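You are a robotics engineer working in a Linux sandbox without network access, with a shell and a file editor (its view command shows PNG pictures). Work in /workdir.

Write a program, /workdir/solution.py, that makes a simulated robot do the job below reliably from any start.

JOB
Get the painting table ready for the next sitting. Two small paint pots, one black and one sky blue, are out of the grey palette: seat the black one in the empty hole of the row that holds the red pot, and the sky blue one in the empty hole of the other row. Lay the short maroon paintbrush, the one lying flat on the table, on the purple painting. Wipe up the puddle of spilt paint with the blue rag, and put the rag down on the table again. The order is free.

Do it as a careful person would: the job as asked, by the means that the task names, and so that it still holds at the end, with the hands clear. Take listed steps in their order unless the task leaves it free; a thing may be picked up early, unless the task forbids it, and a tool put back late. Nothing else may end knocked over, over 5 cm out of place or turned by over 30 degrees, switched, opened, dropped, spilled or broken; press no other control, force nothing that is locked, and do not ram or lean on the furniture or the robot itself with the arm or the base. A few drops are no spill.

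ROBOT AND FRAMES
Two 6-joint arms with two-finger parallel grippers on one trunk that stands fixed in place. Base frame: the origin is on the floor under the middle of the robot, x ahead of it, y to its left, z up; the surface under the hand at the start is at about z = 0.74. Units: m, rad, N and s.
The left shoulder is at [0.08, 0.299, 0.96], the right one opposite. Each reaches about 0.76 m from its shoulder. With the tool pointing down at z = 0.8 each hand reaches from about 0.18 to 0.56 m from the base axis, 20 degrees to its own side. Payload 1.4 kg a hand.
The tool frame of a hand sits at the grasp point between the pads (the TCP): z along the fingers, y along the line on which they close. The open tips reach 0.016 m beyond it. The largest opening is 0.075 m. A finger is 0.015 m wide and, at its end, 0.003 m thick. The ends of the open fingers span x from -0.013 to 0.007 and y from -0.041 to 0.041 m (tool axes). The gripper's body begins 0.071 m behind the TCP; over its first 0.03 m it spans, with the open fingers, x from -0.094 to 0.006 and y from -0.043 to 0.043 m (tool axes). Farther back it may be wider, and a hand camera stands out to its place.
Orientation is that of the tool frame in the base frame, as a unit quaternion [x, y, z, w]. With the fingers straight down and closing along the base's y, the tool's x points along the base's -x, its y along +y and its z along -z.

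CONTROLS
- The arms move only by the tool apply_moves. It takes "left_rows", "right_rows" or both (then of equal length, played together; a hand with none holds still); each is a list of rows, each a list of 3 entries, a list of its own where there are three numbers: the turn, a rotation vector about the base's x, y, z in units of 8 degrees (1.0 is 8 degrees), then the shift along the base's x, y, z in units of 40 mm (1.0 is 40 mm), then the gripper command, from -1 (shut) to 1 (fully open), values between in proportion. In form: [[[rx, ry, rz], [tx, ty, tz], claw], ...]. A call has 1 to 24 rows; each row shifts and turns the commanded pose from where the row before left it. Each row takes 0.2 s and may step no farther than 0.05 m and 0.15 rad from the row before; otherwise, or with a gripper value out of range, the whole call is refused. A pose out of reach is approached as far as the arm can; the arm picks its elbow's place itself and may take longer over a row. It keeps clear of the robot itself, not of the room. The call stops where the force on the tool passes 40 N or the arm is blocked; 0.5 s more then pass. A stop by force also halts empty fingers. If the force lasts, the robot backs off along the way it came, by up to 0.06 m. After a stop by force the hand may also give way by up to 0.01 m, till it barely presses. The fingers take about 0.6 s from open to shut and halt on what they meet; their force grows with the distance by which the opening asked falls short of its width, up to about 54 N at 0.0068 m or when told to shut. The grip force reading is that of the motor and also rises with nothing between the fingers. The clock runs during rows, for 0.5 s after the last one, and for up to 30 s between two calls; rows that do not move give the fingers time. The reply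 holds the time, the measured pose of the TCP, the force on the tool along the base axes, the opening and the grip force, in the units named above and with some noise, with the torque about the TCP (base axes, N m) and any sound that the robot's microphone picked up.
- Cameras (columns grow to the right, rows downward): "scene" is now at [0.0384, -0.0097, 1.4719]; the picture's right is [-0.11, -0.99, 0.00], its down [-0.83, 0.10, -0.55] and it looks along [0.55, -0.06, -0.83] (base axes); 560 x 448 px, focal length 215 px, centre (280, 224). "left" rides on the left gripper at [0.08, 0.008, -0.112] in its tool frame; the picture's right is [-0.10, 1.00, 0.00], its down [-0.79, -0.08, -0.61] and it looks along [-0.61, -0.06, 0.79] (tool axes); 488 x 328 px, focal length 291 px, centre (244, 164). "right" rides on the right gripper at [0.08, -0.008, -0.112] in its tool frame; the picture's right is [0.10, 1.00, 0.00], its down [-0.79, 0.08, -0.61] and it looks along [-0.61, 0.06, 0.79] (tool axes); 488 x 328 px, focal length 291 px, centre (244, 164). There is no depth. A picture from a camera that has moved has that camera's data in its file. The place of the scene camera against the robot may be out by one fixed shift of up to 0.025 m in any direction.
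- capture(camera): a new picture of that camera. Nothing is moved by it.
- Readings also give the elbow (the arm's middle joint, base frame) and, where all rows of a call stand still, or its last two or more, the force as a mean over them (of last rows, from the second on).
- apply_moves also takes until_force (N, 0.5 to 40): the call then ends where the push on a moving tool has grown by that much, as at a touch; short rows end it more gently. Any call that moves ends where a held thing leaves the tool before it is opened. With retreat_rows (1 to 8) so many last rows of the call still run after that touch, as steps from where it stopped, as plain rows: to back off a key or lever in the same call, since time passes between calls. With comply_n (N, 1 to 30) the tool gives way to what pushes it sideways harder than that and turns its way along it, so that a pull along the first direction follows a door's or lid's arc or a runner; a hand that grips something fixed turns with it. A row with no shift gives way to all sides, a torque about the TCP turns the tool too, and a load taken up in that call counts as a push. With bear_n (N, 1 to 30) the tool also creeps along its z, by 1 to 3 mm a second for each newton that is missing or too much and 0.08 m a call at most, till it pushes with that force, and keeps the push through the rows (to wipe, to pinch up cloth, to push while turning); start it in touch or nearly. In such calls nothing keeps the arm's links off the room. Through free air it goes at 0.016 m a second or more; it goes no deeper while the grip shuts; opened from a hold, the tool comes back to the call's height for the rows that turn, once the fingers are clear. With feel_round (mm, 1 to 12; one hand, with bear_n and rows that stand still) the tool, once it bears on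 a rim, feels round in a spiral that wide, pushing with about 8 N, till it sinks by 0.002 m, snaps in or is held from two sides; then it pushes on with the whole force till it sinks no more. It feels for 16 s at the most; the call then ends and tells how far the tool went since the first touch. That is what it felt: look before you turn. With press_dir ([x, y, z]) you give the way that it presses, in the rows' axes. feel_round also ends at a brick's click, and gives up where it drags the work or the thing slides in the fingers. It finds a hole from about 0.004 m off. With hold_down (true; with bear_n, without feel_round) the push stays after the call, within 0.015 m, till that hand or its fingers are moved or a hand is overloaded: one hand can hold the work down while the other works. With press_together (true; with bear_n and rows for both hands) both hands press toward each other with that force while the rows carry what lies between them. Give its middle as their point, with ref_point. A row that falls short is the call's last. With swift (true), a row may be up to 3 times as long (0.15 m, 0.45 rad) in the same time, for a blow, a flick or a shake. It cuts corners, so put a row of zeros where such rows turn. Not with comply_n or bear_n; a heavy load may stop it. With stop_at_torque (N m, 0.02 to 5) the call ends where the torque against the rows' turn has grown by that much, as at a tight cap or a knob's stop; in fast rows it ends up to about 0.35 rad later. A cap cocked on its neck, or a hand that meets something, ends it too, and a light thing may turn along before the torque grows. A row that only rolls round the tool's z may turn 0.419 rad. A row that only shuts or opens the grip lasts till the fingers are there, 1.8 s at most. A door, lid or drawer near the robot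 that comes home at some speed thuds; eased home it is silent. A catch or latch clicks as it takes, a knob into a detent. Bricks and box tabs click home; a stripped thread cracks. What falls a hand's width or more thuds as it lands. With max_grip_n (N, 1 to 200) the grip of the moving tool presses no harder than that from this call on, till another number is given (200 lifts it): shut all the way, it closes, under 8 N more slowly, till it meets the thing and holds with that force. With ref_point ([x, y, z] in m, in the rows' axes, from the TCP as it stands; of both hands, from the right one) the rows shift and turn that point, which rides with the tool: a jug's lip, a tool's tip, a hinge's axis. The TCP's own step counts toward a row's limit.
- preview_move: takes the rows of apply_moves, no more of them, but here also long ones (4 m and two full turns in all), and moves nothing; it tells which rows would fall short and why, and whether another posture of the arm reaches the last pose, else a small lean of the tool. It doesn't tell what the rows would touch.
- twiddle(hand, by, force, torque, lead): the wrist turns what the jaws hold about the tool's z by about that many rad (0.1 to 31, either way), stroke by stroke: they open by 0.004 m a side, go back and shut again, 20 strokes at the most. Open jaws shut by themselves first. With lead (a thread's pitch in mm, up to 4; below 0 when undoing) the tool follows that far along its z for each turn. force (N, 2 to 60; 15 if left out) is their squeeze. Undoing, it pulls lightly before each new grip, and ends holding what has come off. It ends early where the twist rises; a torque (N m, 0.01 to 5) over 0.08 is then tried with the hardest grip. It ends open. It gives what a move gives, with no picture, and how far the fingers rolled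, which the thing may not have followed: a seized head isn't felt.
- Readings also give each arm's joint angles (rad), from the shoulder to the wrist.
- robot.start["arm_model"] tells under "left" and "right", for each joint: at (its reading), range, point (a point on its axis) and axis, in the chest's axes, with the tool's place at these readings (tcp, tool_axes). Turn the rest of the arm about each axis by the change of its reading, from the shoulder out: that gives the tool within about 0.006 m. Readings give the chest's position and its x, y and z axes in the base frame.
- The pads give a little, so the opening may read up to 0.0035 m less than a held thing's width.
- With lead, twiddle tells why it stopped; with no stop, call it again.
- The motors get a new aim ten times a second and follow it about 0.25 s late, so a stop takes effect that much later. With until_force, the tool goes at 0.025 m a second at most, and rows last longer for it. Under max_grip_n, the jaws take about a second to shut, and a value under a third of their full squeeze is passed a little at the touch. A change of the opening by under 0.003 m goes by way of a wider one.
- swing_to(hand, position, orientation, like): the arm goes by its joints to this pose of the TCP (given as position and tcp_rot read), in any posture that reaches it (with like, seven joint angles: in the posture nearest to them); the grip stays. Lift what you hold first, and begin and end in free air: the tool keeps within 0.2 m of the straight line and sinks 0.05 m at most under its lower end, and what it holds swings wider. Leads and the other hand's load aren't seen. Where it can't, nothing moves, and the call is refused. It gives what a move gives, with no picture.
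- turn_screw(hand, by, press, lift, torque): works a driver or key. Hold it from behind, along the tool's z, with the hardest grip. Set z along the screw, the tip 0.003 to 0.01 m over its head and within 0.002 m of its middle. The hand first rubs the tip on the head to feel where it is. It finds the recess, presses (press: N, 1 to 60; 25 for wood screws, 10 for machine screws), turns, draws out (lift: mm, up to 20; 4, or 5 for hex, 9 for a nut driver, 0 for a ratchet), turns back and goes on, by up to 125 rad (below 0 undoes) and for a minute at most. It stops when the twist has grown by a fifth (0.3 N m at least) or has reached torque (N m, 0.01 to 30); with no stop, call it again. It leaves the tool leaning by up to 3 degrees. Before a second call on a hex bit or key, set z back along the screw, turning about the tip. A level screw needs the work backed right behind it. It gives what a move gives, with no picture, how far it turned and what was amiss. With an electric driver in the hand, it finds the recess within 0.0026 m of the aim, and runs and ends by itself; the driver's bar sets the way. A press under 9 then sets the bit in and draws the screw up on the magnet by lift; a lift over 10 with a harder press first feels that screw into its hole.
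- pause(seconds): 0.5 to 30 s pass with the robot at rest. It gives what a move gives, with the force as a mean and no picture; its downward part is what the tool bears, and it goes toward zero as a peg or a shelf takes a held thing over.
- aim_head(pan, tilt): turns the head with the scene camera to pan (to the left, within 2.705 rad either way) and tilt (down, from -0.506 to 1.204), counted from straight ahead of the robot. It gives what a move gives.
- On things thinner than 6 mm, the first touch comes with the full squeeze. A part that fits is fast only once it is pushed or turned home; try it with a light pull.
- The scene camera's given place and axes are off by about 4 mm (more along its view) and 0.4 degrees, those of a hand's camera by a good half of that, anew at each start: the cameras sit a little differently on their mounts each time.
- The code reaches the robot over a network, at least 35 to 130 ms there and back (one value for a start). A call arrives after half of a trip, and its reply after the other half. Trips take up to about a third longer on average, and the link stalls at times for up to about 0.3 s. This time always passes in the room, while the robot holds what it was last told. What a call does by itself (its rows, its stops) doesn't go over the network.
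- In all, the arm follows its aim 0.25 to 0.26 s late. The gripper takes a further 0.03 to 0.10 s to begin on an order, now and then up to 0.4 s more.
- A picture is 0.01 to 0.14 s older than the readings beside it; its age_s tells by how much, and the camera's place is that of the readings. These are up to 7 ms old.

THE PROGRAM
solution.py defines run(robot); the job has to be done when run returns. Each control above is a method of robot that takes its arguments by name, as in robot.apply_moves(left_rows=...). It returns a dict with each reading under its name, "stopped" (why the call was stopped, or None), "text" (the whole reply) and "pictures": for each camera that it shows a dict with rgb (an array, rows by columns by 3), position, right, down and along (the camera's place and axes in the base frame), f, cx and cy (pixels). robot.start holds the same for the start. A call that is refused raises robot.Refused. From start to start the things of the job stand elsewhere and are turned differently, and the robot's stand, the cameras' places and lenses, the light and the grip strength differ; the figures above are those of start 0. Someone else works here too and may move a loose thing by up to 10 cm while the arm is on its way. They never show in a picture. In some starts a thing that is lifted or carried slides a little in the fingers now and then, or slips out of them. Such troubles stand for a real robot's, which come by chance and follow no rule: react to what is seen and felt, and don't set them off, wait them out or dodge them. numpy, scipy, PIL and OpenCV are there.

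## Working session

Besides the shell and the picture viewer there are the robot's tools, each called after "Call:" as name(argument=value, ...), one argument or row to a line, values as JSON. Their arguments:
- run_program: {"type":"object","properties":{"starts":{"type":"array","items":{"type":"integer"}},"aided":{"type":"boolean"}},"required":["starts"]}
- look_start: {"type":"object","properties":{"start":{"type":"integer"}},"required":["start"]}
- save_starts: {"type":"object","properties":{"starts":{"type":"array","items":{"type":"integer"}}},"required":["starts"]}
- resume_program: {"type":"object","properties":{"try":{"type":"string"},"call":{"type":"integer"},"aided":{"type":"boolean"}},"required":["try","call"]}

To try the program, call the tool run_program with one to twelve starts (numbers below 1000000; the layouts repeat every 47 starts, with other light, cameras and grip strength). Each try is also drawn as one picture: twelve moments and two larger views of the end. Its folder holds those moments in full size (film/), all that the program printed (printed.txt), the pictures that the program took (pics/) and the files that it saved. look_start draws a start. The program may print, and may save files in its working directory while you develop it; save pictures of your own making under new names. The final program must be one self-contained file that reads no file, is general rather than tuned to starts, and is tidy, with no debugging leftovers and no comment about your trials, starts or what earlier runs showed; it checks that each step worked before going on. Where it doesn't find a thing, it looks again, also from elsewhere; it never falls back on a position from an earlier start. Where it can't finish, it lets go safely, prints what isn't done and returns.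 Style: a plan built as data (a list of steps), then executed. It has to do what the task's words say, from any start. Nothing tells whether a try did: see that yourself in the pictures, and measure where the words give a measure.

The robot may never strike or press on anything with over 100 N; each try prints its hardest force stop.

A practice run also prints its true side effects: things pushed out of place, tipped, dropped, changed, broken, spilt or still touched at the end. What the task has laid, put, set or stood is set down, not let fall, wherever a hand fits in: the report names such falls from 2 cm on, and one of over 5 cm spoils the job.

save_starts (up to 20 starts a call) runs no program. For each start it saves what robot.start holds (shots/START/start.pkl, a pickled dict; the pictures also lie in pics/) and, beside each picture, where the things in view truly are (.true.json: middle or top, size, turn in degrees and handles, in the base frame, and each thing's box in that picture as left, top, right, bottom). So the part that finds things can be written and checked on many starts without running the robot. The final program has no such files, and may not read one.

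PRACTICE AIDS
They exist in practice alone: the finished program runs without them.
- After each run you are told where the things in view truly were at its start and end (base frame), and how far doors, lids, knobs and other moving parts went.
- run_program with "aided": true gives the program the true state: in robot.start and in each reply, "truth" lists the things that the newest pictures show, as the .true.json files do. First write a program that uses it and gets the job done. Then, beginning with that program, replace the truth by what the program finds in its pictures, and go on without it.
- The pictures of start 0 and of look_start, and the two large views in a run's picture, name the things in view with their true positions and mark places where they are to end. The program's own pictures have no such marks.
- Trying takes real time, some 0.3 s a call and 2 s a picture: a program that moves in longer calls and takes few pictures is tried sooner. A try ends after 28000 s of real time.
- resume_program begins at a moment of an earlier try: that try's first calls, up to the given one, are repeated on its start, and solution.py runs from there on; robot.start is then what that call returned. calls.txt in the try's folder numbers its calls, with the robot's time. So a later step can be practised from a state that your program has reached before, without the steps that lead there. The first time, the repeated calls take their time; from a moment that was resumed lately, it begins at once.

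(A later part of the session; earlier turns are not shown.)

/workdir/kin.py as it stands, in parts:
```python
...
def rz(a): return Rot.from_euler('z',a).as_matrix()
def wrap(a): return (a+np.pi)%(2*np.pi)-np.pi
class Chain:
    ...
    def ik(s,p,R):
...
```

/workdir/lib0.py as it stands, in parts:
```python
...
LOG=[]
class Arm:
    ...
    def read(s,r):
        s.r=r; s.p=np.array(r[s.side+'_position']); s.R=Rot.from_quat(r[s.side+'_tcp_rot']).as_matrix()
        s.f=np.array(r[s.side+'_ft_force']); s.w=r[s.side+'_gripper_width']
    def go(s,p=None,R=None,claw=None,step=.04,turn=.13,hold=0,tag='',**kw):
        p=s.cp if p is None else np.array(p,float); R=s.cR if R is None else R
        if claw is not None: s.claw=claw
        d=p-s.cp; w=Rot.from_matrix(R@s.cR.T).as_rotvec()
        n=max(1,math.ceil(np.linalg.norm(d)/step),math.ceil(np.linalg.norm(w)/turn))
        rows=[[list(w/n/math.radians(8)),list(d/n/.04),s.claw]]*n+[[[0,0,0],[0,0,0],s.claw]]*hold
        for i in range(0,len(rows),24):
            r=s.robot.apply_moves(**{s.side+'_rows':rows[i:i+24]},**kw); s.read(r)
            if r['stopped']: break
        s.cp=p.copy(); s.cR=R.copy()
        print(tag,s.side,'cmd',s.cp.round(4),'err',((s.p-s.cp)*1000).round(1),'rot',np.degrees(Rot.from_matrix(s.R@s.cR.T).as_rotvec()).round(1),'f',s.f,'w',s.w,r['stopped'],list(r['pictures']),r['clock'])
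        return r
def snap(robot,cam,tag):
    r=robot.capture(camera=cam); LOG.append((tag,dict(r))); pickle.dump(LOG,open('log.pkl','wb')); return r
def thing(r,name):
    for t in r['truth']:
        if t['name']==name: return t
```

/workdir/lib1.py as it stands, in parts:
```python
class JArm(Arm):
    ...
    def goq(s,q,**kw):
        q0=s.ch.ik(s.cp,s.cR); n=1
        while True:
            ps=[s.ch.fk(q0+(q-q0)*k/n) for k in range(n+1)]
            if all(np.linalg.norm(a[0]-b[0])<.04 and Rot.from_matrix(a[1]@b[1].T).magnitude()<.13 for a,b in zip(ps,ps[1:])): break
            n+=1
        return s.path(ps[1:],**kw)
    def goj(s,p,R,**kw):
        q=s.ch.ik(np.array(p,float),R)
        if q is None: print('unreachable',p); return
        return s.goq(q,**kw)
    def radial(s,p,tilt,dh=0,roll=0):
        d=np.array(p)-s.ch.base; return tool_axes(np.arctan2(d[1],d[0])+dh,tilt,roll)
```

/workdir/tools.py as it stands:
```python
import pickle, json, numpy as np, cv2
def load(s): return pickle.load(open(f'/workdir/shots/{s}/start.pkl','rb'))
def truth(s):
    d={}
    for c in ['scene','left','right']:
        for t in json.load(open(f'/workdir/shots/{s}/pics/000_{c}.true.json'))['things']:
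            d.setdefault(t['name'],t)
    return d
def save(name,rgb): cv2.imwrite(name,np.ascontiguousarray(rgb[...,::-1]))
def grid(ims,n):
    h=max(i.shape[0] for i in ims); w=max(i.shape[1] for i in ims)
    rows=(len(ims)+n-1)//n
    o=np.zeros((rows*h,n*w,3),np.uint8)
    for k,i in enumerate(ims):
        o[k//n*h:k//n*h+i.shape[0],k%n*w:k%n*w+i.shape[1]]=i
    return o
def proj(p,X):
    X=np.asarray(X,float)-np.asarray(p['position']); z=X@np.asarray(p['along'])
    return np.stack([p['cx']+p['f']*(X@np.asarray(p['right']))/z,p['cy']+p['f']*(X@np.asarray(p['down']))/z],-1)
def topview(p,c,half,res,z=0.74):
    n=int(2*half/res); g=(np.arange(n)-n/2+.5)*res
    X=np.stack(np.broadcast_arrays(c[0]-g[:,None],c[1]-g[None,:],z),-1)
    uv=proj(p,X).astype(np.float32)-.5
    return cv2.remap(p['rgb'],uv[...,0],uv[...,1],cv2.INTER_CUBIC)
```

View /workdir/tmp/b.png

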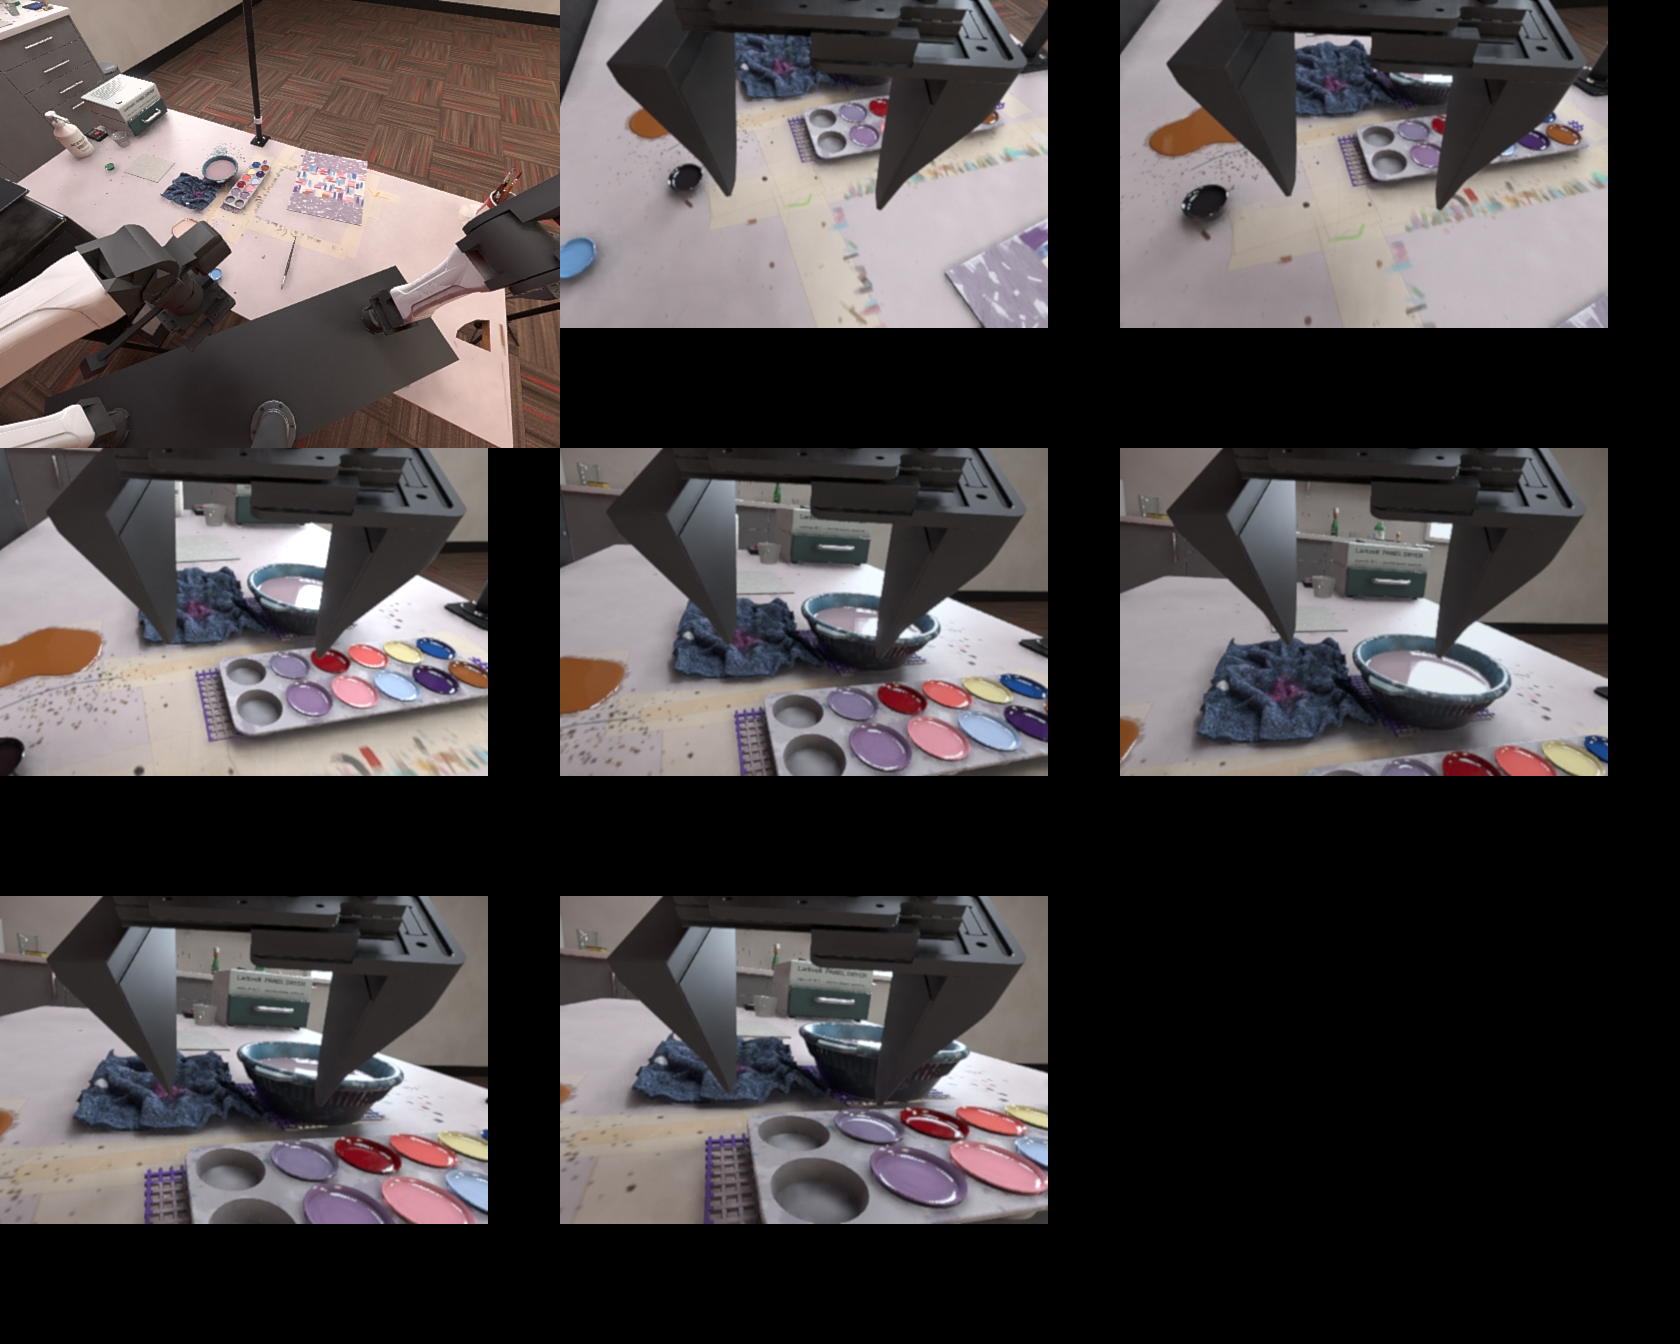

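```bash
cd /workdir; cat > t.py <<'E'
exec(open('lib0.py').read()+open('kin.py').read())
from tools import *
s=load(0);p=s['pictures']['left'];P=np.array(s['left_position']);R=Rot.from_quat(s['left_tcp_rot']).as_matrix()
def ray(p,u,v): return p['along']+p['right']*(u-p['cx'])/p['f']+p['down']*(v-p['cy'])/p['f']
o=R.T@(p['position']-P)
for u,v in [(410,322),(350,405),(290,450),(130,595),(105,645),(255,638),(800,288),(860,355),(1100,545),(1160,645),(620,640),(290,735),(620,715),(900,622)]:
    d=R.T@ray(p,u/2.5,v/2.5); t=(.009-o[0])/d[0]; print(u,v,(o+t*d).round(4))
# finger silhouettes over starts
ims=[]
for side in ('left','right'):
  m=np.zeros((328,488))
  for k in range(47):
    g=load(k)['pictures'][side]['rgb'].mean(2); m+=g<60
  ims.append(np.repeat((m/47*255).astype(np.uint8)[...,None],3,2))
save('tmp/a.png',cv2.resize(grid(ims,2),None,fx=1.6,fy=1.6))
E
python3 t.py
```

```text
410 322 [ 0.009  -0.0399  0.0151]
350 405 [ 0.009  -0.0445 -0.0119]
290 450 [ 0.009  -0.0512 -0.023 ]
130 595 [ 0.009  -0.0631 -0.0509]
105 645 [ 0.009  -0.0621 -0.0586]
255 638 [ 0.009  -0.0428 -0.0589]
800 288 [0.009  0.0379 0.0151]
860 355 [ 0.009   0.0429 -0.0094]
1100 545 [ 0.009   0.0595 -0.053 ]
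1160 645 [ 0.009   0.0585 -0.0667]
620 640 [ 0.009   0.0018 -0.0622]
290 735 [ 0.009  -0.0338 -0.0716]
620 715 [ 0.009   0.0017 -0.0713]
900 622 [ 0.009   0.0333 -0.0621]
```

View /workdir/tmp/a.png

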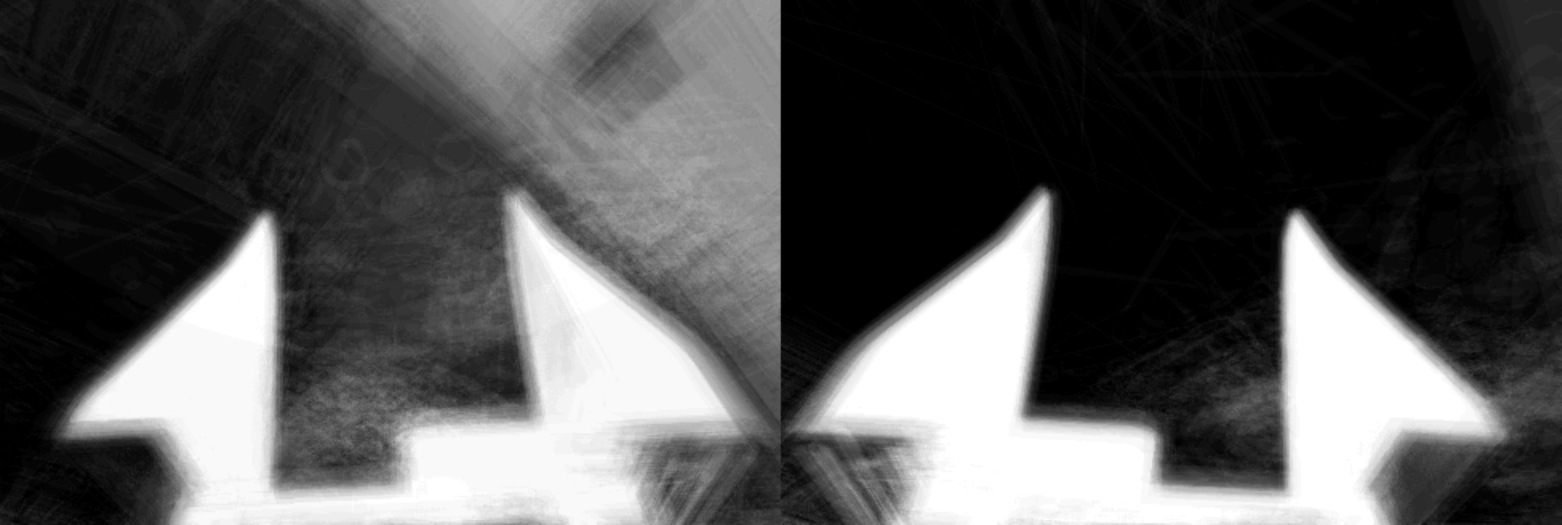

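```bash
cd /workdir; cat > e3.py <<'E'
def run(robot):
    L=JArm(robot,'left'); Rr=JArm(robot,'right')
    rag=np.array(thing(robot.start,'paint rag')['centre']); a=np.radians(thing(robot.start,'painting table')['yaw']-180)
    T=rz(a); pud=rag+T@[-.175,-.10,0]; pud[2]=.74
    q=L.ch.ik(L.cp,L.cR); q[0]=-.1; q[5]=0; L.goq(q)
    p=[0.2,-.2,.99]; Rr.goj(p,Rr.radial(p,0),tag='park')
    d=pud-[0,0,1.47]; robot.aim_head(pan=np.arctan2(d[1],d[0]),tilt=.9)
    far=abs(wrap(a))>.3
    g=rag+T@([-.045,-.06,0] if far else [-.02,-.03,0]); g[2]=.755; t=.75 if far else .3
    R=L.radial(g,t)
    L.goj(g+[0,0,.07],R,claw=.4); snap(robot,'left','above')
    L.go(g+[0,0,.01],step=.02); 
    L.go(g+[0,0,-.015],step=.01,hold=2,tag='press'); snap(robot,'left','pressed')
    L.go(claw=-1,hold=3,tag='shut'); print(L.r['left_finger_force']); snap(robot,'left','shut')
    L.go(g+[0,0,.04],step=.02); snap(robot,'left','lifted');snap(robot,'scene','lifted')
    t=.4 if far else .1
    R=L.radial(pud,t)
    L.goj(pud+[0,0,.05],R); snap(robot,'left','over');snap(robot,'scene','over')
    L.go(pud+[0,0,.005],step=.01,hold=2,tag='press')
    L.go(pud+T@[-.06,0,.005],step=.015,tag='wipe'); print(L.r['text'][-200:])
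    L.go(pud+T@[-.06,0,.05],step=.02)
    L.go(pud+T@[-.06,-.0,.22],step=.03); snap(robot,'left','up');snap(robot,'scene','up')
    p=pud+T@[.0,.15 if not far else -.0,.22]; 
    if far: p=pud+T@[.12,.0,.22]; R=L.radial(p,.8)
    L.goj(p,R); snap(robot,'left','up');snap(robot,'scene','up')
    pickle.dump(LOG,open('log.pkl','wb'))
E
cat lib0.py kin.py lib1.py e3.py > solution.py
cat >> tools.py <<'E'
import glob,os
def last(n=1): return sorted(glob.glob('/workdir/runs/*'))[-n:]
def pics(run):
    L=pickle.load(open(run+'/log.pkl','rb'))
    return [(t,c,p,r) for t,r in L if t!='move' for c,p in r['pictures'].items()]
def sheet(run,name,n=4,sel=None,crop=None):
    ims=[]
    for k,(t,c,p,r) in enumerate(pics(run)):
        if sel is not None and k not in sel: continue
        im=p['rgb'][::-1,::-1].copy() if c!='scene' else p['rgb'][60:388,36:524].copy()
        cv2.putText(im,f'{k} {t}',(4,322),0,.5,(0,255,0),1); ims.append(im)
    save(name,grid(ims,n))
E
```

```text
(no output)
```

Call:
run_program(
  starts=[0,4],
  aided=true,
)

```text
start 0: the program ran to its end; ended at 24 s after 25 calls; force stops 0; side effects: rag is still touched; picture: runs/006_start0/film.png
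truly, at the start (base frame, m): black paint pot middle [0.273, 0.282, 0.748], turned -115.0 degrees; near right palette socket top [0.541, 0.361, 0.743], turned 180.0 degrees; sky blue paint pot middle [0.369, 0.281, 0.748], turned 10.0 degrees; far right palette socket top [0.54, 0.319, 0.743], turned 180.0 degrees; short maroon paintbrush middle [0.325, 0.19, 0.744], turned 154.0 degrees; painted canvas panel middle [0.656, 0.0, 0.742], turned 21.0 degrees; paint rag middle [0.517, 0.529, 0.749]; painting table top [0.569, 0.315, 0.74], turned 180.0 degrees; mauve paint pot middle [0.582, 0.318, 0.751], turned 5.0 degrees; grey paint pot middle [0.583, 0.36, 0.751], turned -32.0 degrees; pink paint pot middle [0.624, 0.317, 0.751], turned -32.0 degrees; red paint pot middle [0.625, 0.359, 0.751], turned -69.0 degrees; paint palette middle [0.646, 0.338, 0.748], turned 179.0 degrees
truly, at the end (base frame, m): black paint pot middle [0.273, 0.282, 0.748], turned -115.0 degrees; near right palette socket top [0.541, 0.361, 0.743], turned 180.0 degrees; sky blue paint pot middle [0.369, 0.281, 0.748], turned 10.0 degrees; far right palette socket top [0.54, 0.319, 0.743], turned 180.0 degrees; short maroon paintbrush middle [0.325, 0.19, 0.744], turned 154.0 degrees; painted canvas panel middle [0.656, 0.0, 0.742], turned 21.0 degrees; paint rag middle [0.357, 0.586, 0.902]; painting table top [0.569, 0.315, 0.74], turned 180.0 degrees; tablet middle [0.071, 0.736, 1.034], turned -179.0 degrees; small canvas panel middle [0.555, 0.785, 0.742], turned -176.0 degrees; rinse bowl middle [0.641, 0.463, 0.766], turned -145.0 degrees; grey paint pot middle [0.583, 0.36, 0.751], turned -32.0 degrees; mauve paint pot middle [0.582, 0.318, 0.751], turned 5.0 degrees; red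 paint pot middle [0.625, 0.359, 0.751], turned -69.0 degrees; green paint pot middle [0.48, 0.935, 0.748], turned 5.0 degrees; pink paint pot middle [0.624, 0.317, 0.751], turned -32.0 degrees
 left [0.269 0.28  0.97 ] err [-0.2  1.   0.1] dq [ 5. -1.  1.  0. -0. -5.] f [-1.3  1.  -0.5] w 0.0753 None
park right [ 0.2  -0.2   0.99] err [1.6 1.5 2.6] dq [  2.  13. -20.  12.   3.   7.] f [2.9 3.4 2.5] w 0.0751 None
 left [0.497 0.499 0.825] err [-2.8 -1.8  3. ] dq [ -2. -14.  12.   5.  -3.   4.] f [-2.7 -1.4 -0.3] w 0.0531 None
 left cmd [0.497 0.499 0.765] err [3.2 1.5 8.8] rot [ 0.4 -0.5 -0.4] f [ 1.4 -0.6  1.8] w 0.0531 None [] 8.4
press left cmd [0.497 0.499 0.74 ] err [ 5.9  3.2 18.5] rot [ 0.8 -1.2 -0.4] f [-3.4 -1.8  6.7] w 0.0531 None [] 10.0
shut left cmd [0.497 0.499 0.74 ] err [ 8.9  5.6 17.8] rot [ 1.5 -2.1 -0.2] f [ 0.3 -0.5  6.5] w 0.0042 None [] 12.8
53.8
 left cmd [0.497 0.499 0.795] err [-4.  -1.5 -9.4] rot [-0.   1.  -0.2] f [ 0.3  0.  -2.1] w 0.0041 None [] 14.0
 left [0.342 0.429 0.79 ] err [-0.9  0.1 -1.7] dq [ 1. 10. -6.  6.  2.  7.] f [ 5.7  0.7 -2.6] w 0.0041 None
press left cmd [0.342 0.429 0.745] err [ 1.2  1.4 12.8] rot [ 0.4 -0.5 -0.4] f [ 0.1 -0.7  9.2] w 0.0041 None [] 17.7
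wipe left cmd [0.282 0.429 0.745] err [37.9  9.7 12.1] rot [ 1.4 -7.6 -0.4] f [ 5.4 -0.7  8.6] w 0.0041 None [] 19.1
 joints allow a turn about the tool's z of: [2.094, -2.269]
chest position: [0.0, -0.0003, 0.9601]
chest axes: [[1.0, 0.0, 0.0], [0.0, 1.0, 0.0002], [0.0, -0.0002, 1.0]]
head pan, tilt: [0.895, 0.901]
 left cmd [0.282 0.429 0.79 ] err [-3.5 -2.2 -3.7] rot [-0.6  0.4 -0.4] f [ 1.3 -0.7 -4.2] w 0.0041 None [] 20.2
 left cmd [0.282 0.429 0.96 ] err [ 1.2  0.5 -4. ] rot [-0.5  0.5 -0.4] f [ 0.7  0.  -3. ] w 0.0041 None [] 22.0
 left [0.342 0.579 0.96 ] err [ 1.2 -1.2 -0.4] dq [ -6.  -9.  15. -13.  -4.  -0.] f [-5.3 -6.  -3.9] w 0.0041 None

start 4: the program ran to its end; ended at 29 s after 25 calls; force stops 0; side effects: rag is still touched; picture: runs/006_start4/film.png
truly, at the start (base frame, m): black paint pot middle [0.477, 0.032, 0.748], turned -145.0 degrees; near right palette socket top [0.638, -0.056, 0.743], turned 135.0 degrees; sky blue paint pot middle [0.357, 0.057, 0.748], turned 53.0 degrees; far right palette socket top [0.608, -0.085, 0.743], turned 135.0 degrees; short maroon paintbrush middle [0.322, -0.181, 0.744], turned 145.0 degrees; painted canvas panel middle [0.585, -0.465, 0.742], turned 55.0 degrees; paint rag middle [0.74, 0.08, 0.749]; painting table top [0.625, -0.109, 0.74], turned 135.0 degrees; tablet middle [0.571, 0.541, 1.034], turned 137.0 degrees; mauve paint pot middle [0.637, -0.116, 0.751], turned -40.0 degrees; pink paint pot middle [0.666, -0.146, 0.751], turned -77.0 degrees; grey paint pot middle [0.667, -0.087, 0.751], turned -77.0 degrees; ice blue paint pot middle [0.695, -0.176, 0.751], turned 71.0 degrees; paint palette middle [0.695, -0.147, 0.748], turned 134.0 degrees; red paint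 pot middle [0.696, -0.117, 0.751], turned -114.0 degrees; coral paint pot middle [0.725, -0.147, 0.751], turned -40.0 degrees
truly, at the end (base frame, m): black paint pot middle [0.477, 0.032, 0.748], turned -145.0 degrees; near right palette socket top [0.638, -0.056, 0.743], turned 135.0 degrees; sky blue paint pot middle [0.357, 0.057, 0.748], turned 53.0 degrees; far right palette socket top [0.608, -0.085, 0.743], turned 135.0 degrees; short maroon paintbrush middle [0.322, -0.181, 0.744], turned 145.0 degrees; painted canvas panel middle [0.585, -0.465, 0.742], turned 55.0 degrees; paint rag middle [0.654, 0.049, 0.884]; painting table top [0.625, -0.109, 0.74], turned 135.0 degrees; grey paint pot middle [0.667, -0.087, 0.751], turned -77.0 degrees; mauve paint pot middle [0.637, -0.116, 0.751], turned -40.0 degrees; red paint pot middle [0.696, -0.117, 0.751], turned -114.0 degrees; rinse bowl middle [0.781, -0.055, 0.766], turned 170.0 degrees; pink paint pot middle [0.666, -0.146, 0.751], turned -77.0 degrees; paint palette middle [0.695, -0.147, 0.748], turned 134.0 degrees; coral paint pot middle [0.725, -0.147, 0.751], turned -40.0 degrees; ice blue paint pot middle [0.695, -0.176, 0.751], turned 71.0 degrees
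 left [0.314 0.276 1.032] err [-0.1 -2.6 -0.6] dq [-8. -2.  4. -4.  3. -4.] f [-5.2  1.  -3.5] w 0.0751 None
park right [ 0.2  -0.2   0.99] err [ 0.9 -0.4  0.2] dq [-8. -3.  0. -3. -3.  1.] f [ 0.7 -1.1  0.7] w 0.075 None
 left [0.666 0.069 0.825] err [1.4 2.2 6.8] dq [  4.  -3. -21.  22.  -2.  -1.] f [-13.4   6.3   0.4] w 0.0531 None
 left cmd [0.6658 0.0694 0.765 ] err [ 2.8  0.6 10.6] rot [-0.3 -0.4  0.2] f [-9.1  3.4  1.1] w 0.0531 None [] 9.6
press left cmd [0.6658 0.0694 0.74  ] err [ 8.  -2.1 17.9] rot [-0.6 -1.9  0.2] f [-3.8  0.5  3.3] w 0.0522 None [] 11.2
shut left cmd [0.6658 0.0694 0.74  ] err [10.  -2.9 17.5] rot [-0.9 -2.4  0.2] f [-0.7  0.3  2.7] w 0.0065 None [] 17.5
25.1
 left cmd [0.6658 0.0694 0.795 ] err [ -3.8   2.3 -15.6] rot [0.6 1.2 0.2] f [ 0.2 -0.6 -2.9] w 0.0064 None [] 18.7
 left [0.546 0.133 0.79 ] err [ 1.1 -1.6 -6.1] dq [ -3.  22. -16.   1.  -1.   0.] f [10.8 -3.1 -1.9] w 0.0063 None
press left cmd [0.5455 0.133  0.745 ] err [ 6.6 -3.8 14.6] rot [-0.4 -1.5 -0.2] f [-2.1  0.8  4.3] w 0.0063 None [] 22.5
wipe left cmd [0.5031 0.1755 0.745 ] err [ 20.4 -11.3  13.6] rot [-1.6 -4.1 -0.3] f [ 6.9 -2.2  2.1] w 0.0064 None [] 23.9
]
left joints allow a turn about the tool's z of: [2.094, -2.094]
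chest position: [-0.0001, -0.0, 0.9599]
chest axes: [[1.0, 0.0, 0.0], [0.0, 1.0, 0.0], [0.0, 0.0, 1.0]]
head pan, tilt: [0.241, 0.899]
 left cmd [0.5031 0.1755 0.79  ] err [-3.8 -2.4 -8.8] rot [-0.   1.1 -0.2] f [ 4.4 -1.7 -3.6] w 0.006 None [] 25.1
 left cmd [0.5031 0.1755 0.96  ] err [-1.6 -1.2 -8.6] rot [-0.   1.3 -0.2] f [-2.6  1.2 -3.1] w 0.006 None [] 26.9
 left [0.63  0.048 0.96 ] err [-4.3  3.3  1.5] dq [  3. -24.  34.  -0.   1.  -3.] f [-12.6   6.1  -3.6] w 0.006 None
```

```bash
cd /workdir; python3 -c "
from tools import *
for k,r in enumerate(last(2)): sheet(r,f'tmp/s{k}.png')
"
```

```text
(no output)
```

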